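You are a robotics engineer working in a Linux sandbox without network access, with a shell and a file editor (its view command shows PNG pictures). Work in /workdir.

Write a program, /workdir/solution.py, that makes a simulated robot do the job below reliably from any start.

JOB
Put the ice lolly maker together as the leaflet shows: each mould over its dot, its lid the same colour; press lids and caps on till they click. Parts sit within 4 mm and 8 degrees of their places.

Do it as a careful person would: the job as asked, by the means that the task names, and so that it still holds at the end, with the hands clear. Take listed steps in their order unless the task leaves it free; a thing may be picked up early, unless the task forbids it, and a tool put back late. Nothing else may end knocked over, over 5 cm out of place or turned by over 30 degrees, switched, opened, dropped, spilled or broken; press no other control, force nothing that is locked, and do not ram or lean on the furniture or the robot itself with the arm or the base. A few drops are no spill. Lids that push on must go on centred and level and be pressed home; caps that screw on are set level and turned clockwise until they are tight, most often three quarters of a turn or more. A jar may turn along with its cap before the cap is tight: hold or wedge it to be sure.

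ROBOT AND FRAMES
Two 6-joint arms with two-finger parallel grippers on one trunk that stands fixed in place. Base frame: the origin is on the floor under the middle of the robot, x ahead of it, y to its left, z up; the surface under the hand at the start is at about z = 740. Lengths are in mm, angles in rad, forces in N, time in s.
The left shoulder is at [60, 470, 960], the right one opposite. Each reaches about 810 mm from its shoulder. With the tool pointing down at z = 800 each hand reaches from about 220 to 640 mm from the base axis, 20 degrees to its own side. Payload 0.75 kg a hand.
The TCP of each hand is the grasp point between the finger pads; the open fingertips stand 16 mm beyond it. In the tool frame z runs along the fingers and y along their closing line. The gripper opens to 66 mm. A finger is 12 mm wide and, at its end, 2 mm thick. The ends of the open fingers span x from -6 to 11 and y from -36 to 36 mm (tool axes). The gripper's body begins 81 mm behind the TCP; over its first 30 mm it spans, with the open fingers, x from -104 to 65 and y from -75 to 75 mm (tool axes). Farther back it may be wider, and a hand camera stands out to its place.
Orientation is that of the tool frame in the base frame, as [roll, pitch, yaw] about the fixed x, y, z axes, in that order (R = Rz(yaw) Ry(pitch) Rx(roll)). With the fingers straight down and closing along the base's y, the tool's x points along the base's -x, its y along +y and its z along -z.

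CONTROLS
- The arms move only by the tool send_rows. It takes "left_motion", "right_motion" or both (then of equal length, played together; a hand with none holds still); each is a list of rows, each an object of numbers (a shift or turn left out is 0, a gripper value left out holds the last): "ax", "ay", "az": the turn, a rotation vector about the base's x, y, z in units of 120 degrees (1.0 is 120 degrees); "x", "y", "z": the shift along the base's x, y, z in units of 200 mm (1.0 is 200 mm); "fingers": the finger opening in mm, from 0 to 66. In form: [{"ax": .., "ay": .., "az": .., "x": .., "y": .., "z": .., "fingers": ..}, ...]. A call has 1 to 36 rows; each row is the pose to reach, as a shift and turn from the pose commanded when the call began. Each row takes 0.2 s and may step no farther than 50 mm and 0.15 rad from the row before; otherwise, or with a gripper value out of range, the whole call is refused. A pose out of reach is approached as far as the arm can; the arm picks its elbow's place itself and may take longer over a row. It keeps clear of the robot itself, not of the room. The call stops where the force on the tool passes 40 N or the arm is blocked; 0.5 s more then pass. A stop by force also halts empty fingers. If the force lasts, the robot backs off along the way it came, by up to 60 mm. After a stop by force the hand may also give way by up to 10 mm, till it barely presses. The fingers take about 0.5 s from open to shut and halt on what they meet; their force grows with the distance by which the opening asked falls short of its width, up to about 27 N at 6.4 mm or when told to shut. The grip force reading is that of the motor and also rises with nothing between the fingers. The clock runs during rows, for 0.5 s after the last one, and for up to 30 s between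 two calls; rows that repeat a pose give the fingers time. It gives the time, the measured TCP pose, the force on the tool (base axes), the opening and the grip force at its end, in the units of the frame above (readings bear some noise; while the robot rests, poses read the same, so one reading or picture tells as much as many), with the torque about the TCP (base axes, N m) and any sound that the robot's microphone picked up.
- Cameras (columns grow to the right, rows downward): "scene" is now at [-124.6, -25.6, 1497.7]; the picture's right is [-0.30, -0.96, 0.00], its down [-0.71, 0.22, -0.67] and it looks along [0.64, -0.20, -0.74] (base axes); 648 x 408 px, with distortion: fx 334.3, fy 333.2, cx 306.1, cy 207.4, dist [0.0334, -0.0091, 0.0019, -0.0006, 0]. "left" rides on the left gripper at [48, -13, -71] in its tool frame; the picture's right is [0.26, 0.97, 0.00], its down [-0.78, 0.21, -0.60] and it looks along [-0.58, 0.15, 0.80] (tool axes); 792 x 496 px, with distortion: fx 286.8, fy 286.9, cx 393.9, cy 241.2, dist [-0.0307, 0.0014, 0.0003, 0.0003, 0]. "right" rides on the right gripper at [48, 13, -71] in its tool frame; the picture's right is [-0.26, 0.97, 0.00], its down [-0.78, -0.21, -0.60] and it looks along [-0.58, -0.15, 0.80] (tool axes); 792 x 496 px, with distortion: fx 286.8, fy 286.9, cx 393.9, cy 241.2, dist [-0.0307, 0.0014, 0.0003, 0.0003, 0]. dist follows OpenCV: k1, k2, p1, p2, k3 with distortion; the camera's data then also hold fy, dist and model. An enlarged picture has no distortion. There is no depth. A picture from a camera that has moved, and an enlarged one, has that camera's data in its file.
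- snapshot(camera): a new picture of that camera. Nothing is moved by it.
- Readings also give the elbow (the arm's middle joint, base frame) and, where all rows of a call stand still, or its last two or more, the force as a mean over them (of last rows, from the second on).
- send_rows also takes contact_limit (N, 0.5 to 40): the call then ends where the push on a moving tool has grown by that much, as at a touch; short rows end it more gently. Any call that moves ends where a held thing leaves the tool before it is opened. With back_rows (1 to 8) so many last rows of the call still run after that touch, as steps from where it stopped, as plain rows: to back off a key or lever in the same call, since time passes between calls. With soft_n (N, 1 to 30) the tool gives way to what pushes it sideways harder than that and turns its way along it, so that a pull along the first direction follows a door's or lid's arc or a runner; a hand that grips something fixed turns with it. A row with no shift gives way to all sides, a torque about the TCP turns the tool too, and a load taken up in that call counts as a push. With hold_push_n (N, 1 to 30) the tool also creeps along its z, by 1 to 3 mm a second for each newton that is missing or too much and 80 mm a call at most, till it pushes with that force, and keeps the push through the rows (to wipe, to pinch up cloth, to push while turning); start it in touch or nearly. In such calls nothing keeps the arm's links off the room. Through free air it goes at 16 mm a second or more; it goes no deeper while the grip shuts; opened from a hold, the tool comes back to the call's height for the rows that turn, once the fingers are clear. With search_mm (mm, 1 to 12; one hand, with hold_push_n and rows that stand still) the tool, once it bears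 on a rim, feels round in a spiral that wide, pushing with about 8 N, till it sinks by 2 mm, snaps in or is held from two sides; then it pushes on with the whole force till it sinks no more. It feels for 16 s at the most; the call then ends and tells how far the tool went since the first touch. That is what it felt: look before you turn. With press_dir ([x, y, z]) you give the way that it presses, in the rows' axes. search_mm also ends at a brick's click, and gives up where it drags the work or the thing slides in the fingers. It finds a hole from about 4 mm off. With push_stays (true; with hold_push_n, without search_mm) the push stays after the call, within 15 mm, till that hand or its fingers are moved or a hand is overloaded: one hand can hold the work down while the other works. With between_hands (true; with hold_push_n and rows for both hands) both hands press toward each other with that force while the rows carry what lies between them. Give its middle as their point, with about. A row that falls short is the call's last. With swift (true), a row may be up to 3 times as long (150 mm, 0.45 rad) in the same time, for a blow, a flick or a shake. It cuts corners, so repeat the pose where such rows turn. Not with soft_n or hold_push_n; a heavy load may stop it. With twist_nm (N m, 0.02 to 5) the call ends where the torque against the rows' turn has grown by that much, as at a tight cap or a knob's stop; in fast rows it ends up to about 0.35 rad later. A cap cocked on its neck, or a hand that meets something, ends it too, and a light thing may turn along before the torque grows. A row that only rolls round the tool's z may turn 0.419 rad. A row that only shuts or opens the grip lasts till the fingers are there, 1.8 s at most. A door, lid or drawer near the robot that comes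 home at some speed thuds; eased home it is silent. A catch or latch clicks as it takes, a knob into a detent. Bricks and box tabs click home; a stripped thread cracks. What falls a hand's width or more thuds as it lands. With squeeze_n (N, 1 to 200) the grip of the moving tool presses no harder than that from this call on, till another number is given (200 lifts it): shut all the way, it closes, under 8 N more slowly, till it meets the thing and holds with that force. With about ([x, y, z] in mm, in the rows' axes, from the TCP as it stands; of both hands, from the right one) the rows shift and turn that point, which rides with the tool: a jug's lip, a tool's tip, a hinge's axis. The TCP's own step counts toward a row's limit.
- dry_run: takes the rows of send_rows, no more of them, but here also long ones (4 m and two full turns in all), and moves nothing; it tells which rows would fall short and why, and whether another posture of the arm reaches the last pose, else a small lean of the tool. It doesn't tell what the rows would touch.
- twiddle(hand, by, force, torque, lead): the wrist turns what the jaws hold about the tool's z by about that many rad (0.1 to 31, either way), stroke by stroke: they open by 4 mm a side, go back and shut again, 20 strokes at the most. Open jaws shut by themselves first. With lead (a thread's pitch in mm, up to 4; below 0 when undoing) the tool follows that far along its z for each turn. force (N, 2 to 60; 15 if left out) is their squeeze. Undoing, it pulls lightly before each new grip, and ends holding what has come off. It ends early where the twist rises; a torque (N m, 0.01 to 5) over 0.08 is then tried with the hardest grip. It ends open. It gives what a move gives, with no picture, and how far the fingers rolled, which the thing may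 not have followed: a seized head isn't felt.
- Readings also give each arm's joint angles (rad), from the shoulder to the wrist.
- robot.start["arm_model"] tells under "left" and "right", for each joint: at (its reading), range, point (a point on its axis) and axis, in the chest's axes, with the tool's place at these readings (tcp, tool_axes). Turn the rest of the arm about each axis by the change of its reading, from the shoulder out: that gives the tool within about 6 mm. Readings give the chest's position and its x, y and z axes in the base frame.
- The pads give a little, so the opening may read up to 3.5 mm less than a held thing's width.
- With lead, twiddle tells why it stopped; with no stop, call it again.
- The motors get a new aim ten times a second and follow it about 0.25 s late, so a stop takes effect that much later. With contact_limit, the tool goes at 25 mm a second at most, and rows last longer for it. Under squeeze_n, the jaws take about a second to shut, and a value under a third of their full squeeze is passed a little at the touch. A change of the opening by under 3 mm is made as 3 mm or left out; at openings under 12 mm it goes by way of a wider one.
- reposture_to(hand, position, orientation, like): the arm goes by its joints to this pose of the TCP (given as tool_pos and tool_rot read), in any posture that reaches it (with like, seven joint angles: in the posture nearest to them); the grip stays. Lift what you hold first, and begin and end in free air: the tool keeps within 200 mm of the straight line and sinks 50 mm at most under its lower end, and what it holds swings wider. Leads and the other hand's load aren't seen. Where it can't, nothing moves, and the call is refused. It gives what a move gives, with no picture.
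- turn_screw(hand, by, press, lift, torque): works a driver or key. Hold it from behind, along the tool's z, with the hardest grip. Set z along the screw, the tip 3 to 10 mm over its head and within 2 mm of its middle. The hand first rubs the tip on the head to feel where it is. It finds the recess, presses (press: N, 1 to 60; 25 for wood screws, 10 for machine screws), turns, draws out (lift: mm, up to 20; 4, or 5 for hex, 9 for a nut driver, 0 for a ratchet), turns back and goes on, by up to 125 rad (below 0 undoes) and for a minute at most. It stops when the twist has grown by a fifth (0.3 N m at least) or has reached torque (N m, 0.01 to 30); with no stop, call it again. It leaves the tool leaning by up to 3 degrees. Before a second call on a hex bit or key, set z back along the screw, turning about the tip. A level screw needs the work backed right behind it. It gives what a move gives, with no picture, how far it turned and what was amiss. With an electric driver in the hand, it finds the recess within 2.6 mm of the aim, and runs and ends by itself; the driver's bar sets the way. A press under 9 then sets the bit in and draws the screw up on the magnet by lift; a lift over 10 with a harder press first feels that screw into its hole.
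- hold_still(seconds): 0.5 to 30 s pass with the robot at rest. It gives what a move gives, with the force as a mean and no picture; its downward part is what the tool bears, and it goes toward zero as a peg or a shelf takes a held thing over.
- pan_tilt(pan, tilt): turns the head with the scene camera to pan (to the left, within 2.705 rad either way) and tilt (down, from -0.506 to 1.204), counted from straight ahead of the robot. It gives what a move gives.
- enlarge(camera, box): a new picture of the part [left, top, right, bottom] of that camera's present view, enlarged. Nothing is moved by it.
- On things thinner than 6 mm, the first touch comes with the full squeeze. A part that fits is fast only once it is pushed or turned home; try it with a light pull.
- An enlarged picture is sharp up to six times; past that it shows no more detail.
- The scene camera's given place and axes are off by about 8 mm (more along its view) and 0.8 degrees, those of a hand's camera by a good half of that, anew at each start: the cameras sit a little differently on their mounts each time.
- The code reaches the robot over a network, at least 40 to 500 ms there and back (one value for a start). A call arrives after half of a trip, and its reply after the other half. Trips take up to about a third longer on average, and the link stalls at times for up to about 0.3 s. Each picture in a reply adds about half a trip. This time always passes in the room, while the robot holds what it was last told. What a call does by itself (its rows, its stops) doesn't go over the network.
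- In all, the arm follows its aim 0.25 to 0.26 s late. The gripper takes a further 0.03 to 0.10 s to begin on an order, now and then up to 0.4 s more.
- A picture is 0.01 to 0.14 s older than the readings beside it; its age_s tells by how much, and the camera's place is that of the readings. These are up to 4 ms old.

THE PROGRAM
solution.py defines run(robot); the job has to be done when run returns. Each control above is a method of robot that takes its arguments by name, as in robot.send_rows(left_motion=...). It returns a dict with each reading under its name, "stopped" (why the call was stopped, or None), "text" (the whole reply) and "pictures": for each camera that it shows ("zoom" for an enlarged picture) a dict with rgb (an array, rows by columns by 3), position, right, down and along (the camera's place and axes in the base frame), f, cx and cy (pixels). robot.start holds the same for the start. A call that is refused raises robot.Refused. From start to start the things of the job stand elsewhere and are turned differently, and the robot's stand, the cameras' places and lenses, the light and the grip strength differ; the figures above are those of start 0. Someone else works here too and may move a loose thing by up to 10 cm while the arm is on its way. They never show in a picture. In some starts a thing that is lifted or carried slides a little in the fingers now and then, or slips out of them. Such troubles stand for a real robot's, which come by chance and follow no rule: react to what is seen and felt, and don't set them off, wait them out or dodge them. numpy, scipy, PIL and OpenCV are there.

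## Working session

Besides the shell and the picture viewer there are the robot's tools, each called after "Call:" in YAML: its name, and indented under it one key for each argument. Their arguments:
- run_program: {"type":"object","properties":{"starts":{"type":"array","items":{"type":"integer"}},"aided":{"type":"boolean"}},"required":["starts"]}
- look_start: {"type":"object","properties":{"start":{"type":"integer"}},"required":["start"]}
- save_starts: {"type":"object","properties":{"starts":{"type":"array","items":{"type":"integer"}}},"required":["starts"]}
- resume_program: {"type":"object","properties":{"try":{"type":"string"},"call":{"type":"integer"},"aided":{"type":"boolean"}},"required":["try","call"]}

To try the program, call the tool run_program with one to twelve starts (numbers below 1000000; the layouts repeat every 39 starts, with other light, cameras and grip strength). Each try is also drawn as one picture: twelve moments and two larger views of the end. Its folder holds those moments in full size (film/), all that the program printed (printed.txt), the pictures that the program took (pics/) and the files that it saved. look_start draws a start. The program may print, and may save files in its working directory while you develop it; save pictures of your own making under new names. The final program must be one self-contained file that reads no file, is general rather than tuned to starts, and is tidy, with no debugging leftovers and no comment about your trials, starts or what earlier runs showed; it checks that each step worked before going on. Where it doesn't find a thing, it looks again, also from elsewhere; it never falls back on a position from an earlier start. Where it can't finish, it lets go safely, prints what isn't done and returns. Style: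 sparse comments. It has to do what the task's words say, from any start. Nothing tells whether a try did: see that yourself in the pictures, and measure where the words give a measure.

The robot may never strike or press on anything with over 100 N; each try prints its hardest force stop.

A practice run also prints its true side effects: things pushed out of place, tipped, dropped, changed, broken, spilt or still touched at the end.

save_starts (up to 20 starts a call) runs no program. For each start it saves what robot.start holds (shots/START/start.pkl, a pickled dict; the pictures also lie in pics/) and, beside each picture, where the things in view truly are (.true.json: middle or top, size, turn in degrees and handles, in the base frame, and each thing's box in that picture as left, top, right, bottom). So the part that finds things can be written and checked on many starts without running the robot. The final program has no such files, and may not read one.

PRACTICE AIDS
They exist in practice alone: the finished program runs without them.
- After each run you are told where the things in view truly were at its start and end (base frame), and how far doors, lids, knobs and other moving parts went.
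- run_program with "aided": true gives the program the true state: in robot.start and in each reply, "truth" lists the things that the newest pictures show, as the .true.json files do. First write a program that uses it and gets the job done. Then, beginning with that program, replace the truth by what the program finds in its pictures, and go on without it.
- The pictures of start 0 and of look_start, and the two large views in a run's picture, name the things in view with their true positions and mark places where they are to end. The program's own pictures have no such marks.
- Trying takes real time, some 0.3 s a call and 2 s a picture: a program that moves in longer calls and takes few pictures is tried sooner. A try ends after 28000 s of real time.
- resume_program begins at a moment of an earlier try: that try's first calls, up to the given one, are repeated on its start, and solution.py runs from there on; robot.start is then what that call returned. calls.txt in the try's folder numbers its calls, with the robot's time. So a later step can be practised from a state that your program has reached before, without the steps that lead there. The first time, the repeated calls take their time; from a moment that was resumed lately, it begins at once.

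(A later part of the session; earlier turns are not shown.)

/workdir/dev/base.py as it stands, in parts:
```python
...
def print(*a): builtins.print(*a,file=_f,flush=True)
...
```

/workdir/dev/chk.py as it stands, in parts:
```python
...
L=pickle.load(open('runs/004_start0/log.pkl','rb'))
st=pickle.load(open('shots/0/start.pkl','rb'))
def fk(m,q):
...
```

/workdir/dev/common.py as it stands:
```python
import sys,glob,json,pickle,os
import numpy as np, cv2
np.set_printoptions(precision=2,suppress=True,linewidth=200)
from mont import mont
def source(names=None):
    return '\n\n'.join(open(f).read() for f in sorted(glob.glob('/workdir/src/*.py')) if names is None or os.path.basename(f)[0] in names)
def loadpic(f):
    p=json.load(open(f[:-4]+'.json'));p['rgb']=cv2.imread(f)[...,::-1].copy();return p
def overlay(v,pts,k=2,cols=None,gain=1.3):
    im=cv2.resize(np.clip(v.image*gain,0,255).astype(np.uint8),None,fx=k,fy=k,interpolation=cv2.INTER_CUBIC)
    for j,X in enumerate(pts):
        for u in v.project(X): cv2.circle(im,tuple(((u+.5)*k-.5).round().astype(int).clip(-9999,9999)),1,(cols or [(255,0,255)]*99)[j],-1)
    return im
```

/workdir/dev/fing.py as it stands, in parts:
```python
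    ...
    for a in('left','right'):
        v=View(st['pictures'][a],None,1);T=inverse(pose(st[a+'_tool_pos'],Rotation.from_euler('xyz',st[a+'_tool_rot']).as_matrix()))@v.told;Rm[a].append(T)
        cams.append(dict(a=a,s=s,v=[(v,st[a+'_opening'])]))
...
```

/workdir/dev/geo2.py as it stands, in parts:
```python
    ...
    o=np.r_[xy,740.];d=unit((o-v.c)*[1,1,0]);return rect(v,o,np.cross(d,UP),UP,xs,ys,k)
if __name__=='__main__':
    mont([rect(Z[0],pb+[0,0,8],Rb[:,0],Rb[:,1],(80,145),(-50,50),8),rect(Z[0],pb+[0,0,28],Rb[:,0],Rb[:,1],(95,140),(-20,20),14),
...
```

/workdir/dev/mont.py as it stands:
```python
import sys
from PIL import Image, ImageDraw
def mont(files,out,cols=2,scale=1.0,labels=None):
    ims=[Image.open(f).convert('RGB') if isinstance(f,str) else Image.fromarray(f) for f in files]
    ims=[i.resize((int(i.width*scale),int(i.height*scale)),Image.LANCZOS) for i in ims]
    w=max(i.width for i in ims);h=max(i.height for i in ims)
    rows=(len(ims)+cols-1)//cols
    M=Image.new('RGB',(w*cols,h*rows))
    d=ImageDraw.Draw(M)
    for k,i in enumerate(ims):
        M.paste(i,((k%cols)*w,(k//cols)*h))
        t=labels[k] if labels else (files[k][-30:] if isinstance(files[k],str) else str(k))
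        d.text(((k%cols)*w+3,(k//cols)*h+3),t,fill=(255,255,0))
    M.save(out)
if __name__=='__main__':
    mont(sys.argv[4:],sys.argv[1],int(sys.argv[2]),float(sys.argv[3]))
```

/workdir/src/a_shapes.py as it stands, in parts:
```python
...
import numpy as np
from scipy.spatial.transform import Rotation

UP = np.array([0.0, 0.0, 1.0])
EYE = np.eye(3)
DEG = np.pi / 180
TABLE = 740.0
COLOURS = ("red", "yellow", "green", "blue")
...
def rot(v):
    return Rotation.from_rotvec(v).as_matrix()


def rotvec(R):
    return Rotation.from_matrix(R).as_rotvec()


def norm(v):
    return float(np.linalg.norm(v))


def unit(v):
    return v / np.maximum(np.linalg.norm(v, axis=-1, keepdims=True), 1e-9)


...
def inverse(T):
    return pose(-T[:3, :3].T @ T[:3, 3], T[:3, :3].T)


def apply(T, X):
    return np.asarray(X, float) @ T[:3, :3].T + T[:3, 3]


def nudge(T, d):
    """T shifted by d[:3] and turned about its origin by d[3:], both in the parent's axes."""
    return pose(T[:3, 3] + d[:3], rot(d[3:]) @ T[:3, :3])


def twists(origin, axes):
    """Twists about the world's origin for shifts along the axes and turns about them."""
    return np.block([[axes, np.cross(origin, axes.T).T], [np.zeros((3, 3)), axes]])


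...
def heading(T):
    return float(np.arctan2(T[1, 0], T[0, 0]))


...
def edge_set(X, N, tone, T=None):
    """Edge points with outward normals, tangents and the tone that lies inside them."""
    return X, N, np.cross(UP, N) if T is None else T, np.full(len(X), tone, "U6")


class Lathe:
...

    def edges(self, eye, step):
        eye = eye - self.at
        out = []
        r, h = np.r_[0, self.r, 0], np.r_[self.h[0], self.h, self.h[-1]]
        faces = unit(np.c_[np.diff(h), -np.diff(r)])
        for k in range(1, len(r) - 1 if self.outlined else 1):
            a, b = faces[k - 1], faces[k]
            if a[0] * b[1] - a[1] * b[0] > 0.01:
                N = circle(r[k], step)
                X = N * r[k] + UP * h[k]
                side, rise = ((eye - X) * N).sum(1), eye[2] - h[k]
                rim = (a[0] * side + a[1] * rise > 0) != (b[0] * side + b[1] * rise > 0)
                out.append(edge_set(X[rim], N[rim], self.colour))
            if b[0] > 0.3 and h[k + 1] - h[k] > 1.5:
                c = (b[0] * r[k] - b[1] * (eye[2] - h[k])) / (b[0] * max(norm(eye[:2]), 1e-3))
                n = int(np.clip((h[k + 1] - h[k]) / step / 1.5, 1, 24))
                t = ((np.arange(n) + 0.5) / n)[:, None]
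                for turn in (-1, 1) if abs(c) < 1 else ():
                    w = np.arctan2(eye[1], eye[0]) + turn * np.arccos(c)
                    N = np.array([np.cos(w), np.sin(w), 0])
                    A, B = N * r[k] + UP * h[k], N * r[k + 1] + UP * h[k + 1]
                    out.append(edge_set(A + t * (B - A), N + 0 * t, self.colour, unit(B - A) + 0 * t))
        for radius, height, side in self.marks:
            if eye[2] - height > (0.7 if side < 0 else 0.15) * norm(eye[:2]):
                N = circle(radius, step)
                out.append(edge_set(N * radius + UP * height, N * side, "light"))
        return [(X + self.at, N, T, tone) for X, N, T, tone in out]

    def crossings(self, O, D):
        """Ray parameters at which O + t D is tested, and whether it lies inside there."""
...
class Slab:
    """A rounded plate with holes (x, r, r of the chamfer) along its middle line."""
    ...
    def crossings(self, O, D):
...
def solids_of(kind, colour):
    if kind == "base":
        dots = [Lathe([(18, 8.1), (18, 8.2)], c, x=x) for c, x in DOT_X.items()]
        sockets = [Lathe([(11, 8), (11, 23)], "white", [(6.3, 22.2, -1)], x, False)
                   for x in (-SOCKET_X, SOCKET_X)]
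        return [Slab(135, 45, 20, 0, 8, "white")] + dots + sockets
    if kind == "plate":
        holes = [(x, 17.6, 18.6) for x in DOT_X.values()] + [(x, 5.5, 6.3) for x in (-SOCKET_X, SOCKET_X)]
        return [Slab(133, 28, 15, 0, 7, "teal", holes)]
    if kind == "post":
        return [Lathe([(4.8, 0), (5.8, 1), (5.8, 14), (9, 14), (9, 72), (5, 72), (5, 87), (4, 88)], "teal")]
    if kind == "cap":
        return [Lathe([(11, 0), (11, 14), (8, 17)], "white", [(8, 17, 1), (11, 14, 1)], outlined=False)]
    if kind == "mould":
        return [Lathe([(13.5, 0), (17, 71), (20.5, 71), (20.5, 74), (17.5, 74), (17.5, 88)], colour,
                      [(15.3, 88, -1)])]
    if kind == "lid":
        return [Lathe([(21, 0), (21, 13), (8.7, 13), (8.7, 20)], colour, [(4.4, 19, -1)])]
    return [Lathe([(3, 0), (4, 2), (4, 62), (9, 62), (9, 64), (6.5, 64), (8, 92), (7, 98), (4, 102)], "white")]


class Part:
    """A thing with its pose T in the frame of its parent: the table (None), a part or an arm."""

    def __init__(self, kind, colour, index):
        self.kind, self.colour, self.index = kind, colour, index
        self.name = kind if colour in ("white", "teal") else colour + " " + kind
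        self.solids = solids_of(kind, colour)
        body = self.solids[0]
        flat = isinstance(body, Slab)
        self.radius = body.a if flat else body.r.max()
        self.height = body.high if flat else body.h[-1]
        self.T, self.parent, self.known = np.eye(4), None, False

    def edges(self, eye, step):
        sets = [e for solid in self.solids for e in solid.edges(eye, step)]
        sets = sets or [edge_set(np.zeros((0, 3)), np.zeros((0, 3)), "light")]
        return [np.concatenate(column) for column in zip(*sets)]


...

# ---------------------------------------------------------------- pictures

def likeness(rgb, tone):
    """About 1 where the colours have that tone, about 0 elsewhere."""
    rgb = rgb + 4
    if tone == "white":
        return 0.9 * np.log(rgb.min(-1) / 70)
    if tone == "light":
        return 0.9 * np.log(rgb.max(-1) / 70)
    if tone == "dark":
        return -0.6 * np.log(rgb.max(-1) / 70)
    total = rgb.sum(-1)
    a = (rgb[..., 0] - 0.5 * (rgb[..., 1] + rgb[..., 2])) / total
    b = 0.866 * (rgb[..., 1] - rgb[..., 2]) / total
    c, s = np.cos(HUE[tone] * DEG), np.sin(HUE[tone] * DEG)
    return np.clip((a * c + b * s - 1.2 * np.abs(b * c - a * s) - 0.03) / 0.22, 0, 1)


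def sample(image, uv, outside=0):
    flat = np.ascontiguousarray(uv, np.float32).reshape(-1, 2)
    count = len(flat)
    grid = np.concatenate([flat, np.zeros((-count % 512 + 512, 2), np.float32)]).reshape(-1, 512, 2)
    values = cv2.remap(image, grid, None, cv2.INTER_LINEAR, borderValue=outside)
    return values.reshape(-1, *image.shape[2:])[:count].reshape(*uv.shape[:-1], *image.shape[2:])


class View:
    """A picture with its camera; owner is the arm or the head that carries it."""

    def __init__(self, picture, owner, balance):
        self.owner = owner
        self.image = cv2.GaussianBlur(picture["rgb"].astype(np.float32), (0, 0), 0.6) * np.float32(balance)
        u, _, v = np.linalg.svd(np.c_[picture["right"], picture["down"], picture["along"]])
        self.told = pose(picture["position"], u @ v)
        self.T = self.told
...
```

```bash
cd /workdir && python3 - <<'E'
s=open('src/a_shapes.py').read()
i=s.index('class Part:');j=s.index('# ---------------------------------------------------------------- pictures')
new='''class Body:
    """Something with a pose T in the frame of its parent: the room (None), a body or an arm."""

    def __init__(self, index, T=np.eye(4), parent=None):
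        self.index, self.T, self.parent = index, T, parent


class Part(Body):
    def __init__(self, index, kind, colour):
        super().__init__(index)
        self.kind, self.colour = kind, colour
        self.name = colour + " " + kind if colour in COLOURS else kind
        self.solids = solids_of(kind, colour)
        body = self.solids[0]
        flat = isinstance(body, Slab)
        self.radius = body.a if flat else body.r.max()
        self.height = body.high if flat else body.h[-1]
        self.known, self.seat = False, None

    def edges(self, eye, step):
        sets = [e for solid in self.solids for e in solid.edges(eye, step)]
        sets = sets or [edge_set(np.zeros((0, 3)), np.zeros((0, 3)), "light")]
        return [np.concatenate(column) for column in zip(*sets)]


class Fingers(Body):
    # Sections from the tip back: z, x from, x to, y from, y to (beyond the opening).
    SECTIONS = np.array([[16, -3.5, 8.5, 0, 2], [-15, -13, 16, 2, 12], [-38, -23, 23, 4, 22],
                         [-50, -28, 32, 5, 26], [-62, -28, 30, 6, 26]], float)
    # Straight edges near a tip: from, to, outward normal.
    EDGES = np.array([[[-2.5, 0, 16], [7.5, 0, 16], [0, -1, 0.5]],
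                      [[-2.74, 0.08, 15], [-16.33, 3.66, -25], [0, -1, 0]],
                      [[7.74, 2.15, 15], [12.84, 10.66, -8], [1, 0, 0]]])
    CORNERS = np.array([[x, y, z] for z, x0, x1, y0, y1 in SECTIONS for x in (x0, x1) for y in (y0, y1)])
    PLANES = ConvexHull(CORNERS).equations
    kind, height, radius = "fingers", 0.0, 40.0

    def edges(self, eye, step):
        sets = []
        for side, (a, b, n) in itertools.product((-1, 1), self.EDGES):
            flip = np.array([1, side, 1])
            t = np.linspace(0.08, 1, 12)[:, None]
            X = (a + t * (b - a) + [0, self.parent.opening / 2, 0]) * flip
            sets.append(edge_set(X, unit(n) * flip + 0 * t, "dark", unit(b - a) * flip + 0 * t))
        return [np.concatenate(column) for column in zip(*sets)]

    def hide(self, O, D):
        """Whether a finger lies between O and O + D."""
        hidden = np.zeros(len(D), bool)
        for side in (-1, 1):
            flip = np.array([1, side, 1])
            height = (O * flip - [0, self.parent.opening / 2, 0]) @ self.PLANES[:, :3].T + self.PLANES[:, 3] - 0.6
            rate = (D * flip) @ self.PLANES[:, :3].T + 1e-9
            t = -height / rate
            hidden |= np.where(rate < 0, t, 0).max(1) < np.where(rate > 0, t, 1).min(1).clip(0, 1)
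        return hidden


'''
s=s[:i]+new+s[j:]
s=s.replace("from scipy.spatial.transform import Rotation","from scipy.spatial import ConvexHull\nfrom scipy.spatial.transform import Rotation")
s=s.replace('''    if kind == "post":''','''    if kind == "rack":
        return [Slab(63, 41, 5, 0, 23, "wood")]
    if kind == "post":''')
i=s.index('class View:')
s=s[:i]+'''def balanced(rgb):
    """The picture with its greys made neutral and of a standard brightness."""
    pixels = rgb[::4, ::4].reshape(-1, 3).astype(np.float32) + 1
    grey = np.ones(3, np.float32)
    for tolerance in (1.5, 1.2, 1.12):
        plain = pixels / grey
        chosen = (plain.max(1) < tolerance * plain.min(1)) & (pixels.max(1) > 55)
        if chosen.sum() < 200:
            break
        grey = np.median(pixels[chosen], axis=0)
    gain = 115 / grey if grey.max() > 1 else grey
    return cv2.GaussianBlur(rgb.astype(np.float32), (0, 0), 0.6) * gain


def camera_pose(picture):
    u, _, v = np.linalg.svd(np.c_[picture["right"], picture["down"], picture["along"]])
    return pose(picture["position"], u @ v)


class View:
    """A picture, with the body of the camera that took it."""

    def __init__(self, picture, camera):
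        self.camera, self.T = camera, camera_pose(picture)
        self.image = balanced(picture["rgb"])
        self.f = np.array([picture["f"], picture.get("fy", picture["f"])])
        self.centre = np.array([picture["cx"], picture["cy"]])
        self.dist = np.array(picture.get("dist", np.zeros(5)), float)
        dark = (self.image.max(2) < 42).astype(np.uint8)
        dark = cv2.morphologyEx(dark, cv2.MORPH_OPEN, np.ones((25, 25), np.uint8))
        self.free = 1 - dark.astype(np.float32) * (camera.parent is None)
        self.maps = {}

    @property
    def eye(self):
        return self.T[:3, 3]

    def depth(self, X):
        return (X - self.eye) @ self.T[:3, 2]

    def scale(self, X):
        """Millimetres to a pixel there."""
        return np.maximum(self.depth(X), 40) / self.f[0]

    def project(self, X):
        P = (X - self.eye) @ self.T[:3, :3]
        z = np.maximum(P[..., 2], 1.0)
        x, y = P[..., 0] / z, P[..., 1] / z
        k1, k2, p1, p2 = self.dist[:4]
        r2 = np.minimum(x * x + y * y, 5)
        g = 1 + k1 * r2 + k2 * r2 * r2
        u = x * g + p2 * r2 + 2 * np.clip(p1 * x * y + p2 * x * x, -0.02, 0.02)
        v = y * g + p1 * r2 + 2 * np.clip(p1 * y * y + p2 * x * y, -0.02, 0.02)
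        return np.stack([u, v], -1) * self.f + self.centre

    def hit(self, uv, height):
        """Where the rays through these pixels meet a level plane."""
        plain = ((np.asarray(uv, float) - self.centre) / self.f).reshape(-1, 1, 2)
        plain = cv2.undistortPoints(plain, EYE, self.dist).reshape(-1, 2)
        D = np.c_[plain, np.ones(len(plain))] @ self.T[:3, :3].T
        return self.eye + D * ((height - self.eye[2]) / np.minimum(D[:, 2], -1e-3))[:, None]

    def shows(self, X):
        uv = self.project(X)
        inside = ((uv > 4) & (uv < np.array(self.free.shape[::-1]) - 5)).all(-1)
        return inside & (sample(self.free, uv) > 0.99) & (self.depth(X) > 20)

    def map(self, tone):
        if tone not in self.maps:
            self.maps[tone] = likeness(self.image, tone).astype(np.float32)
        return self.maps[tone]

    def normals(self, X, N, T):
        uv = self.project(X)
        t = unit(self.project(X + 0.05 * T) - uv)
        n = np.c_[-t[:, 1], t[:, 0]]
        return uv, n * np.where(((self.project(X + 0.05 * N) - uv) * n).sum(1) < 0, -1, 1)[:, None]

    def find_edges(self, uv, n, tones, spread):
        """How far along each normal the likeliest edge lies, and whether there is one."""
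        reach = int(2.2 * spread) + 4
        k = np.arange(-reach, reach + 0.1, 0.5)
        line = uv[:, None] + k[:, None] * n[:, None]
        colours = sum(sample(self.image, line + d * n[:, None, ::-1] * [1, -1]) for d in (-1, 0, 1)) / 3
        slope = np.pad(np.linalg.norm(colours[:, 2:] - colours[:, :-2], axis=2), ((0, 0), (1, 1)))
        like = np.zeros(slope.shape, np.float32)
        for tone in set(tones):
            like[tones == tone] = likeness(colours[tones == tone], tone)
        drop = np.pad(like[:, :-8] - like[:, 8:], ((0, 0), (4, 4)))
        peak = (slope >= np.roll(slope, 1, 1)) & (slope > np.roll(slope, -1, 1))
        peak &= (drop > 0.14) & (slope > 2.5) & (sample(self.free, line) > 0.5)
        score = peak * np.minimum(drop, 0.6) * np.sqrt(np.minimum(slope, 30)) * np.exp(-0.5 * (k / spread) ** 2)
        i, j = np.arange(len(uv)), score.argmax(1).clip(1, len(k) - 2)
        a, b, c = slope[i, j - 1], slope[i, j], slope[i, j + 1]
        return k[j] + np.clip(0.25 * (a - c) / np.minimum(a - 2 * b + c, -1e-6), -0.25, 0.25), score[i, j] > 0.02

    def contrast(self, X, n, tones, shifts, gap):
        """Mean drop of likeness across the outline, for each of these shifts of it."""
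        uv = self.project(X + shifts[:, None])
        drop = np.zeros(uv.shape[:2], np.float32)
        for tone in set(tones):
            m, image = tones == tone, self.map(tone)
            drop[:, m] = sample(image, uv[:, m] - gap * n[m]) - sample(image, uv[:, m] + gap * n[m])
        free = sample(self.free, uv) > 0.5
        return (np.clip(drop, -0.6, 0.6) * free).sum(1) / (0.6 * np.maximum(free.sum(1), 0.6 * len(X)))
'''
s=s.replace('return 0.9 * np.log(rgb.min(-1) / 70)','return 1.8 * np.log(rgb.min(-1) / 115)').replace('return 0.9 * np.log(rgb.max(-1) / 70)','return 1.8 * np.log(rgb.max(-1) / 115)')
s=s.replace('''    def edges(self, eye, step):
        half = np''','''    def edges(self, eye, step):
        half = np''')
open('src/a_shapes.py','w').write(s)
E
cat > src/b_world.py <<'E'
# ---------------------------------------------------------------- arms

class Arm:
    """Kinematics of one arm; q are its six joint angles as the motors read them."""
    LINKS = np.array([[0, 0, 0], [0, 0, 0], [59.5, 0, 300], [0, 0, 200], [0, 0, 100], [0, 0, 0]])
    TOOL = 199.8
    LOW = np.array([-2.9, -1.7, 0.62, -2.8, 0.25, -2.85])
    HIGH = np.array([2.9, 1.17, 2.9, 2.8, 2.1, 2.85])
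    # Errors: joint zeros, sag under load, pose of the foot, and what is left over at the tool.
    DOUBT = np.r_[[0.035] * 6, 0, 0.003, 0.004, 0.02, 0.02, 0, [12] * 3, [0.025] * 3, [0.5] * 3, [0.002] * 3]

    def __init__(self, name, index):
        self.name, self.index = name, index
        self.sign = 1 if name == "right" else -1
        self.shoulder = np.array([60.0, -470.0 * self.sign, 960.0])
        self.q, self.opening, self.held = np.zeros(6), 66.0, None
        self.slack, self.play = np.zeros(6), np.array([3.7, 15, 8, 3, 5, 3]) / 1000

    def chain(self, q):
        """The tool's pose, and each joint's axis and place."""
        R, p, axes, places = EYE, self.shoulder, [], []
        for k, (link, angle) in enumerate(zip(self.LINKS, q)):
            p = p + R @ link
            c, s = np.cos(angle), np.sin(angle)
            if k in (1, 2, 4):
                axes.append(R[:, 1])
                R = R @ np.array([[c, 0, s], [0, 1, 0], [-s, 0, c]])
            else:
                axes.append(R[:, 2] * self.sign)
                R = R @ np.array([[c, -s * self.sign, 0], [s * self.sign, c, 0], [0, 0, 1]])
            places.append(p)
        return pose(p + self.TOOL * R[:, 2], R), np.array(axes), np.array(places)

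    def angles(self, T):
        """Joint angles for one or many tool poses; out of reach, the arm is stretched."""
        x, y, z = np.moveaxis(T[..., :3, 3] - self.TOOL * T[..., :3, 2] - self.shoulder, -1, 0)
        upper, fore, kink = np.hypot(59.5, 300), 300.0, np.arctan2(59.5, 300)
        yaw, span = np.arctan2(y, x), np.sqrt(x * x + y * y + z * z)
        rise = np.arccos(np.clip((upper ** 2 + span ** 2 - fore ** 2) / (2 * upper * span), -1, 1))
        bend = np.arccos(np.clip((span ** 2 - upper ** 2 - fore ** 2) / (2 * upper * fore), -1, 1))
        q2, q3 = np.arctan2(np.hypot(x, y), z) - rise - kink, bend + kink
        M = Rotation.from_euler("ZY", np.stack([yaw, q2 + q3], -1)).inv().as_matrix() @ T[..., :3, :3]
        return np.stack([self.sign * yaw, q2, q3, self.sign * np.arctan2(M[..., 1, 2], M[..., 0, 2]),
                         np.arccos(np.clip(M[..., 2, 2], -1, 1)),
                         self.sign * np.arctan2(M[..., 2, 1], -M[..., 2, 0])], -1)

    def margin(self, q):
        return np.minimum(q - self.LOW, self.HIGH - q).min(-1)

    def load(self, q):
        """Torque of the arm's weight on each joint."""
        T, axes, P = self.chain(q)
        masses = [(1, 0.8, (P[1] + P[2]) / 2), (2, 0.8, (P[2] + P[4]) / 2), (5, 0.9, P[4] + T[:3, :3] @ [-15, 0, 80])]
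        lever = sum((np.arange(6) <= last)[:, None] * m * (at - P) for last, m, at in masses)
        return -0.00981 * (lever[:, 1] * axes[:, 0] - lever[:, 0] * axes[:, 1])

    def true_pose(self, q, error):
        """The tool's true pose at these readings, and its twists for each error."""
        load = self.load(q)
        T, axes, places = self.chain(q + error[:6] + error[6:12] * load)
        foot = nudge(pose(self.shoulder), error[12:18])
        shift = foot @ pose(-self.shoulder)
        T, axes, places = nudge(shift @ T, error[18:]), axes @ shift[:3, :3].T, apply(shift, places)
        joints = np.c_[np.cross(places, axes), axes].T
        return T, np.c_[joints, joints * load, twists(foot[:3, 3], EYE), twists(T[:3, 3], EYE)]

    def readings_for(self, T, error):
        """The readings at which the tool truly has this pose (or these poses)."""
        T = np.array(T)
        T[..., :3, :3] = rot(-error[21:]) @ T[..., :3, :3]
        T[..., :3, 3] -= error[18:21]
        q = self.angles(pose(self.shoulder) @ inverse(nudge(pose(self.shoulder), error[12:18])) @ T) - error[:6]
        return q - error[6:12] * self.load(q if q.ndim == 1 else self.q)


# ---------------------------------------------------------------- the filter

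class World:
    SIZE = 2 * 24 + 6 * 24

    def __init__(self):
        self.x, self.P, self.used = np.zeros(self.SIZE), np.zeros((self.SIZE, self.SIZE)), 0
        self.arms = [Arm(name, self.claim(24)) for name in ("left", "right")]
        for arm in self.arms:
            self.P[arm.index, arm.index] = np.diag(arm.DOUBT ** 2)
            arm.camera = Body(self.claim(6), parent=arm)
            arm.fingers = Fingers(self.claim(6), parent=arm)
        self.head = Body(self.claim(6))
        self.base = Part(self.claim(6), "base", "white")
        self.plate = Part(self.claim(6), "plate", "teal")
        self.rack = Part(self.claim(6), "rack", "wood")
        self.posts = [Part(self.claim(6), "post", "teal") for _ in range(2)]
        self.caps = [Part(self.claim(6), "cap", "white") for _ in range(2)]
        self.moulds = [Part(self.claim(6), "mould", c) for c in COLOURS]
        self.lids = [Part(self.claim(6), "lid", c) for c in COLOURS]
        self.sticks = [Part(self.claim(6), "stick", "white") for _ in range(4)]
        self.parts = [self.base, self.plate, self.rack] + self.posts + self.caps + self.moulds + self.lids + self.sticks

    def claim(self, count):
        self.used += count
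        self.x = np.zeros(self.used)
        self.P = np.pad(self.P[:self.used - count, :self.used - count], (0, count))
        return slice(self.used - count, self.used)

    def frame(self, body):
        """The body's pose in the room, and its twists for each entry of the state."""
        if body is None:
            return np.eye(4), np.zeros((6, len(self.x)))
        if isinstance(body, Arm):
            J = np.zeros((6, len(self.x)))
            T, J[:, body.index] = body.true_pose(body.q, self.x[body.index])
            return T, J
        outer, J = self.frame(body.parent)
        T = outer @ nudge(body.T, self.x[body.index])
        J[:, body.index] = twists(T[:3, 3], outer[:3, :3])
        return T, J

    def pose(self, body):
        if body is None or isinstance(body, Arm):
            return self.frame(body)[0]
        return self.pose(body.parent) @ nudge(body.T, self.x[body.index])

    def relative(self, body, other):
        return inverse(self.pose(other)) @ self.pose(body)

    def put(self, body, parent, T, shift, turn, pivot=(0, 0, 0)):
        """Starts the body afresh at T in its parent, with these doubts."""
        body.parent, body.T, body.known = parent, T, True
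        self.x[body.index] = self.P[body.index] = self.P[:, body.index] = 0
        self.loosen(body, shift, turn, pivot)

    def put_on_table(self, part, T, shift, turn=0.0):
        self.put(part, None, pose([*T[:2, 3], TABLE], rot(UP * heading(T))), [shift, shift, 0.1], [5e-4, 5e-4, turn])

    def loosen(self, body, shift, turn, pivot=(0, 0, 0)):
        """Adds doubt along and about the parent's axes; the turn is about a point of the body."""
        M = twists(body.T[:3, :3] @ pivot, EYE) * np.r_[np.ones(3) * shift, np.ones(3) * turn]
        self.P[body.index, body.index] += M @ M.T

    def moved(self, arm, q):
        """New readings: what was left over at the tool fades with the way."""
        keep = np.exp(-norm((q - arm.q) * [500, 500, 400, 200, 200, 100]) / 150)
        rest = slice(arm.index.stop - 6, arm.index.stop)
        self.x[rest] *= keep
        self.P[rest] *= keep
        self.P[:, rest] *= keep
        self.P[rest, rest] += np.diag(arm.DOUBT[-6:] ** 2 * (1 - keep ** 2))
        arm.q = q

    def doubt(self, body, other, point=(0, 0, 0)):
        """Covariance of a point of the body as seen from the other body."""
        (T, J), (_, K) = self.frame(body), self.frame(other)
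        A = np.c_[EYE, np.cross(apply(T, point), EYE)] @ (J - K)
        return A @ self.P @ A.T, A

    def correct(self, A, miss, sigma):
        """A measurement: A times the state's error is that miss."""
        gain = self.P @ A.T @ np.linalg.inv(A @ self.P @ A.T + np.diag(np.ones(len(A)) * np.square(sigma)))
        self.x += gain @ miss
        self.P -= gain @ A @ self.P

    def outline(self, view, body, others):
        """The body's edge points that this view can show against another colour."""
        T = self.pose(body)
        scale = view.scale(apply(T, UP * body.height / 2))
        X, N, tangents, tones = body.edges(apply(inverse(T), view.eye), max(5 * scale, 1.5))
        X, N, tangents = apply(T, X), N @ T[:3, :3].T, tangents @ T[:3, :3].T
        keep = view.shows(X)
        if body.kind == "fingers" or not keep.any():
            return X[keep], N[keep], tangents[keep], tones[keep]
        across = unit(np.cross(tangents, X - view.eye))
        D = X + across * (np.sign((across * N).sum(1)) * 2 * view.scale(X))[:, None] - view.eye
        length = np.linalg.norm(D, axis=1)
        for other, place in others + [(body, T)]:
            middle = apply(place, UP * other.height / 2) - view.eye
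            near = keep & (np.linalg.norm(np.cross(D, middle), axis=1) < length * (other.radius + other.height / 2 + 9))
            back = inverse(place)
            for solid in other.solids if near.any() else ():
                t, inside = solid.crossings(np.tile(apply(back, view.eye), (near.sum(), 1)), D[near] @ back[:3, :3].T)
                ahead = (t - 1) * length[near, None] < -np.where(other is body, 5, 2)
                alike = (tones[near] == solid.colour)[:, None]
                keep[near] &= ~(inside & (t > 0) & (ahead | alike)).any(1)
        for arm in self.arms:
            if arm is view.camera.parent or arm is body.parent:
                back = inverse(self.pose(arm))
                keep &= ~arm.fingers.hide(apply(back, view.eye), (X - view.eye) @ back[:3, :3].T)
        return X[keep], N[keep], tangents[keep], tones[keep]

    def seek(self, view, body, X, n, tones):
        """Moves the estimate to where the outline suits the picture best within its doubt."""
        C, A = self.doubt(body, view.camera, apply(inverse(self.pose(body)), X.mean(0)))
        variances, axes = np.linalg.eigh(C)
        sigmas = np.sqrt(np.maximum(variances, 1e-6))
        uv = view.project(X)
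        rates = [np.abs(((view.project(X + axis) - uv) * n).sum(1)).mean() for axis in axes.T]
        stride = 1.2
        while np.prod([2 * int(2.8 * s * r / stride) + 1 for s, r in zip(sigmas, rates)]) > 14000:
            stride *= 1.1
        steps = [np.arange(-int(2.8 * s * r / stride), int(2.8 * s * r / stride) + 1) * stride / r
                 for s, r in zip(sigmas, rates)]
        grid = np.stack(np.meshgrid(*steps), -1).reshape(-1, 3)
        some = slice(None, None, len(X) // 70 + 1)
        score = view.contrast(X[some], n[some], tones[some], grid @ axes.T, 2 + 0.7 * stride)
        best = grid[(score - 0.012 * ((grid / sigmas) ** 2).sum(1)).argmax()]
        self.x += self.P @ A.T @ axes @ (best / sigmas ** 2)
        return 2.5 + stride

    def sight(self, view, body, need=0.5):
        """Fits the body to the picture. Gives the share of its outline found, or None out of view."""
        prior = self.x.copy()
        others = [(p, self.pose(p)) for p in self.parts if p.known and p is not body]
        spread = None
        for _ in range(12):
            view.T, K = self.frame(view.camera)
            X, N, tangents, tones = self.outline(view, body, others)
            if len(X) < 12:
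                self.x = prior
                return None
            uv, n = view.normals(X, N, tangents)
            g = np.stack([((view.project(X + 0.01 * e) - uv) * n).sum(1) * 100 for e in EYE], 1)
            G, A = np.c_[g, np.cross(X, g)], self.frame(body)[1] - K
            S = A @ self.P @ A.T
            if spread is None:
                spread = max(1.7, 1.3 * np.sqrt(np.percentile(((G @ S) * G).sum(1), 80)))
                if spread > 4.5:
                    spread = self.seek(view, body, X, n, tones)
                    continue
            miss, found = view.find_edges(uv, n, tones, spread)
            # Each outline may also be shifted and fattened a little in the picture.
            H, S = np.c_[G, n, np.ones(len(n))], block_diag(S, np.diag([0.15, 0.15, 0.3]) ** 2)
            noise = np.hypot(max(0.4, 0.25 * spread), 0.15 / view.scale(X))
            aim, left = miss + G @ A @ (self.x - prior), miss
            for width in (1.0, 0.6, 0.45):
                w = found * min(1, 60 / len(X)) / noise ** 2 / (1 + (left / (width * spread + 0.3)) ** 2) ** 2
                information = (H.T * w) @ H
                damping = np.linalg.inv(np.eye(9) + information @ S)
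                pull = damping @ (H.T * w) @ aim
                left = aim - H @ S @ pull
            self.x = prior + self.P @ A.T @ pull[:6]
            if spread < 1.5:
                break
            spread *= 0.65
        share = (found & (np.abs(left) < 0.8 + 0.2 / view.scale(X))).mean()
        if share < need or pull @ S @ pull > 30:
            self.x = prior
            return min(share, need - 0.01)
        PA = self.P @ A.T
        self.P -= PA @ (damping @ information)[:6, :6] @ PA.T
        self.P = (self.P + self.P.T) / 2
        return share
E
python3 - <<'E'
s=open('/workdir/src/b_world.py').read()
s=s.replace('''    SIZE = 2 * 24 + 6 * 24

    def __init__(self):
        self.x, self.P, self.used = np.zeros(self.SIZE), np.zeros((self.SIZE, self.SIZE)), 0
''','''    def __init__(self):
        self.x, self.P = np.zeros(0), np.zeros((0, 0))
''').replace('''        self.used += count
        self.x = np.zeros(self.used)
        self.P = np.pad(self.P[:self.used - count, :self.used - count], (0, count))
        return slice(self.used - count, self.used)
''','''        self.x, self.P = np.pad(self.x, (0, count)), np.pad(self.P, (0, count))
        return slice(len(self.x) - count, len(self.x))
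''')
open('/workdir/src/b_world.py','w').write(s)
s=open('/workdir/src/a_shapes.py').read()
s=s.replace("from scipy.spatial import ConvexHull","from scipy.linalg import block_diag\nfrom scipy.spatial import ConvexHull")
open('/workdir/src/a_shapes.py','w').write(s)
E
cat > dev/off0.py <<'E'
from common import *
import time
exec(source('ab'))
st=pickle.load(open('shots/0/start.pkl','rb'))
def toolpose(s,a): return pose(s[a+'_tool_pos'],Rotation.from_euler('xyz',s[a+'_tool_rot']).as_matrix())
def setup():
    w=World()
    for arm in w.arms:
        w.put(arm.camera,arm,inverse(toolpose(st,arm.name))@camera_pose(st['pictures'][arm.name]),[4,4,5],0.008)
    tr=json.load(open('shots/0/pics/000_scene.true.json'))['things']
    todo={'lolly stand base':[w.base],'mould plate':[w.plate],'stand post':list(w.posts),'lolly stick':list(w.sticks),'post cap':list(w.caps)}
    for m,l in zip(w.moulds,w.lids): todo[m.colour+' lolly mould']=[m];todo[m.colour+' mould lid']=[l]
    for t in tr:
        p=todo[t['name']].pop(0);flat=p.kind in('base','plate')
        w.put(p,None,pose([*t['centre'][:2],t['foot_top_z'][0]],rot(UP*t['yaw']*DEG*flat)),[.4,.4,.3],[1e-3,1e-3,.005*flat])
    w.put(w.rack,None,pose([464,-292.5,740],rot(UP*-97*DEG)),0,0)
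    return w
def picture(w,f):
    p=loadpic(f);arm=[a for a in w.arms if a.name in f.split('/')[-1]]
    if not arm:
        if not getattr(w.head,'known',0): w.put(w.head,None,camera_pose(p),8,.014)
        return View(p,w.head)
    arm=arm[0];w.moved(arm,arm.angles(camera_pose(p)@inverse(arm.camera.T)));arm.opening=65.9
    return View(p,arm.camera)
files=sorted(glob.glob('runs/004_start0/pics/*_zoom.png'))+sorted(glob.glob('runs/004_start0/pics/*_right.png')+glob.glob('runs/004_start0/pics/*_left.png'))[2:]+sorted(glob.glob('runs/003_start0/pics/*_right.png'))[1:]
if __name__=='__main__':
    w=setup();ims=[];out=[]
    for f in files:
        t=time.time();v=picture(w,f);res={}
        if v.camera.parent: res['f']=w.sight(v,v.camera.parent.fingers)
        T0=w.pose(v.camera)
        for p in w.parts:
            if p.known and p.kind!='rack': res[p.name[:2]+p.kind[:2]+str(w.parts.index(p))]=w.sight(v,p)
        v.T=w.pose(v.camera);out.append((f,v.T))
        print(f[5:8],f[-13:-4],(v.T-T0)[:3,3].round(1),round(norm(rotvec(v.T[:3,:3]@T0[:3,:3].T))/DEG,2),' '.join(f'{k}:{x:.1f}' for k,x in res.items() if x is not None),round(time.time()-t,1))
    for a in w.arms: print(w.x[a.index].round(3),w.x[a.camera.index])
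    print(w.x[w.head.index])
    pickle.dump((out,[w.pose(p) for p in w.parts]),open('v/off0.pkl','wb'))
E
python3 dev/off0.py | cut -c1-220 | awk 'NR<12||NR%4==0||NR>56'
```

```text
004 /006_zoom [ -7.5  -4.1 -14. ] 1.21 baba0:1.0 plpl1:1.0 yemo8:0.0 0.3
004 /007_zoom [0.2 3.6 0.4] 0.22 baba0:1.0 plpl1:1.0 popo3:0.8 popo4:0.7 yeli12:1.0 stst15:0.8 stst16:0.6 stst17:0.2 stst18:0.3 0.1
004 /008_zoom [1.  0.1 0.8] 0.1 baba0:1.0 plpl1:1.0 remo7:0.4 grmo9:0.6 0.1
004 /009_zoom [ 1.5 -1.   1. ] 0.11 baba0:1.0 caca5:0.9 yemo8:0.6 0.1
004 011_right [-3.2 -3.6 -3.7] 0.9 f:1.0 baba0:1.0 plpl1:0.9 popo4:0.7 caca5:0.5 remo7:0.8 yemo8:1.0 grmo9:1.0 0.5
004 014_right [-0.9  1.8 -0.3] 0.17 f:1.0 baba0:1.0 plpl1:1.0 popo3:0.8 popo4:0.6 caca5:0.8 caca6:1.0 remo7:1.0 yemo8:0.9 grmo9:0.9 stst15:0.3 stst17:0.5 0.2
004 016_right [0.5 0.7 2.6] 0.25 f:1.0 baba0:1.0 plpl1:1.0 caca5:0.8 remo7:0.9 grmo9:1.0 blmo10:0.8 0.2
004 019_right [ 0.7  1.1 -0.8] 0.32 f:1.0 baba0:1.0 plpl1:0.9 popo3:0.8 popo4:0.6 caca5:0.8 remo7:0.9 yemo8:1.0 grmo9:1.0 0.1
004 021_right [ 0.2 -0.3  0.4] 0.07 f:0.9 baba0:1.0 plpl1:0.9 caca5:0.8 remo7:0.9 grmo9:0.9 0.1
004 023_right [-0.2 -0.4  0.3] 0.06 f:1.0 baba0:1.0 plpl1:0.9 caca5:0.8 remo7:0.9 yemo8:1.0 grmo9:0.9 0.1
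004 026_right [ 1.1  0.8 -0.3] 0.17 f:1.0 baba0:1.0 plpl1:1.0 popo3:1.0 yemo8:0.8 stst15:0.1 stst16:0.3 0.1
004 028_right [-0.8  0.2 -0.3] 0.14 f:1.0 baba0:1.0 plpl1:1.0 caca5:0.9 yemo8:0.7 0.1
004 038_right [ 0.5 -0.6  0.4] 0.35 f:1.0 baba0:1.0 plpl1:0.9 popo4:0.2 caca5:0.9 remo7:0.9 yemo8:0.9 grmo9:1.0 blmo10:0.9 0.1
004 048_right [-0.4 -0.4  0.1] 0.12 f:1.0 baba0:1.0 plpl1:1.0 popo3:0.7 popo4:0.5 caca5:1.0 remo7:0.9 yemo8:1.0 grmo9:1.0 0.2
004 058_right [-0.1  0.3 -0.1] 0.09 f:1.0 baba0:1.0 plpl1:1.0 caca5:0.9 yemo8:0.9 blmo10:1.0 0.1
004 067_right [-0.7 -0.1 -0. ] 0.07 f:1.0 baba0:1.0 plpl1:1.0 popo3:0.7 popo4:0.6 caca5:0.9 caca6:1.0 remo7:1.0 yemo8:1.0 grmo9:1.0 yeli12:1.0 stst15:0.5 stst17:0.5 0.2
004 /079_left [ 1.   1.8 -1.3] 0.74 f:1.0 baba0:1.0 plpl1:0.9 popo3:0.6 popo4:0.5 caca5:0.9 remo7:0.9 yemo8:0.8 grmo9:0.9 yeli12:0.8 stst15:0.4 stst16:0.4 stst17:0.3 stst18:0.8 0.2
004 /088_left [-0.4  0.3  0.6] 0.07 f:1.0 baba0:1.0 plpl1:1.0 caca5:1.0 remo7:0.9 yemo8:0.8 grmo9:1.0 blmo10:0.9 reli11:0.9 0.2
004 /098_left [0.7 1.2 0.3] 0.12 f:1.0 baba0:1.0 plpl1:0.7 popo3:0.6 popo4:0.6 caca5:0.9 yemo8:1.0 reli11:1.0 yeli12:0.9 stst16:0.4 stst18:0.4 0.2
004 /108_left [ 0.3 -0.3  0.4] 0.15 f:1.0 baba0:1.0 plpl1:1.0 caca5:0.9 remo7:1.0 yemo8:0.8 grmo9:1.0 0.1
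004 /117_left [-0.5 -0.2  0.7] 0.14 f:1.0 baba0:1.0 plpl1:0.7 popo3:0.6 popo4:0.6 caca5:1.0 remo7:0.8 yemo8:0.8 grmo9:0.8 yeli12:1.0 stst15:0.4 stst16:0.2 stst17:0.3 stst18:0.4 0.2
004 /127_left [-0.4 -0.4  0.3] 0.12 f:1.0 baba0:1.0 plpl1:1.0 caca5:1.0 caca6:1.0 yemo8:0.8 blmo10:0.9 0.1
004 /136_left [-0.4  0.1  0.2] 0.06 f:1.0 baba0:1.0 plpl1:0.9 popo4:0.8 caca5:0.9 remo7:0.9 yemo8:0.8 grmo9:0.9 yeli12:0.9 0.1
003 006_right [ 0.2 -0.2  0.5] 0.13 f:1.0 baba0:1.0 plpl1:1.0 popo3:0.9 popo4:0.6 caca5:0.8 remo7:0.9 grmo9:1.0 0.1
003 012_right [ 0.3 -0.6  0.3] 0.17 f:1.0 baba0:1.0 plpl1:0.9 remo7:1.0 yemo8:0.9 grmo9:0.9 blmo10:1.0 0.1
003 015_right [-0.1 -0.2  0. ] 0.12 f:1.0 baba0:1.0 plpl1:0.9 remo7:0.9 yemo8:1.0 grmo9:0.9 blmo10:1.0 0.1
003 019_right [ 0.   1.3 -0. ] 0.13 f:1.0 baba0:1.0 plpl1:1.0 0.1
003 022_right [ 0.3  1.  -0.3] 0.15 f:1.0 baba0:1.0 plpl1:1.0 popo4:0.6 caca5:0.9 yemo8:1.0 reli11:1.0 0.1
003 026_right [ 0.1 -1.5  0.3] 0.23 f:1.0 baba0:0.9 plpl1:0.9 caca5:0.8 caca6:0.9 remo7:0.9 yemo8:0.9 grmo9:1.0 blmo10:1.0 0.1
003 030_right [ 0.7  0.6 -0.1] 0.23 f:1.0 baba0:1.0 popo3:0.8 popo4:0.5 yeli12:0.9 stst15:1.0 stst16:0.9 stst17:0.5 stst18:0.4 0.1
003 034_right [ 0.6 -0.7  0.8] 0.23 f:1.0 baba0:1.0 plpl1:0.8 popo3:0.3 popo4:0.5 caca5:0.9 remo7:1.0 yemo8:1.0 grmo9:1.0 blmo10:1.0 reli11:1.0 yeli12:1.0 stst15:1.0 stst16:1.0 stst17:1.0 stst18:1.0 0.2
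[ 0.01  0.01 -0.   -0.06  0.04  0.03  0.   -0.    0.    0.01  0.01  0.    3.18 -3.86  2.42  0.    0.   -0.01 -0.18 -0.01  0.13  0.   -0.   -0.  ] [-6.32  2.33  3.59  0.   -0.    0.01]
[-0.01  0.01  0.01  0.01 -0.02  0.    0.   -0.    0.    0.01  0.01  0.   -2.67 -1.98  1.34 -0.   -0.01  0.    0.68 -0.64  0.38 -0.    0.   -0.  ] [-8.06 -5.82  5.55  0.01 -0.01 -0.01]
[-1.45 -3.84 -5.57 -0.01 -0.01 -0.  ]
```

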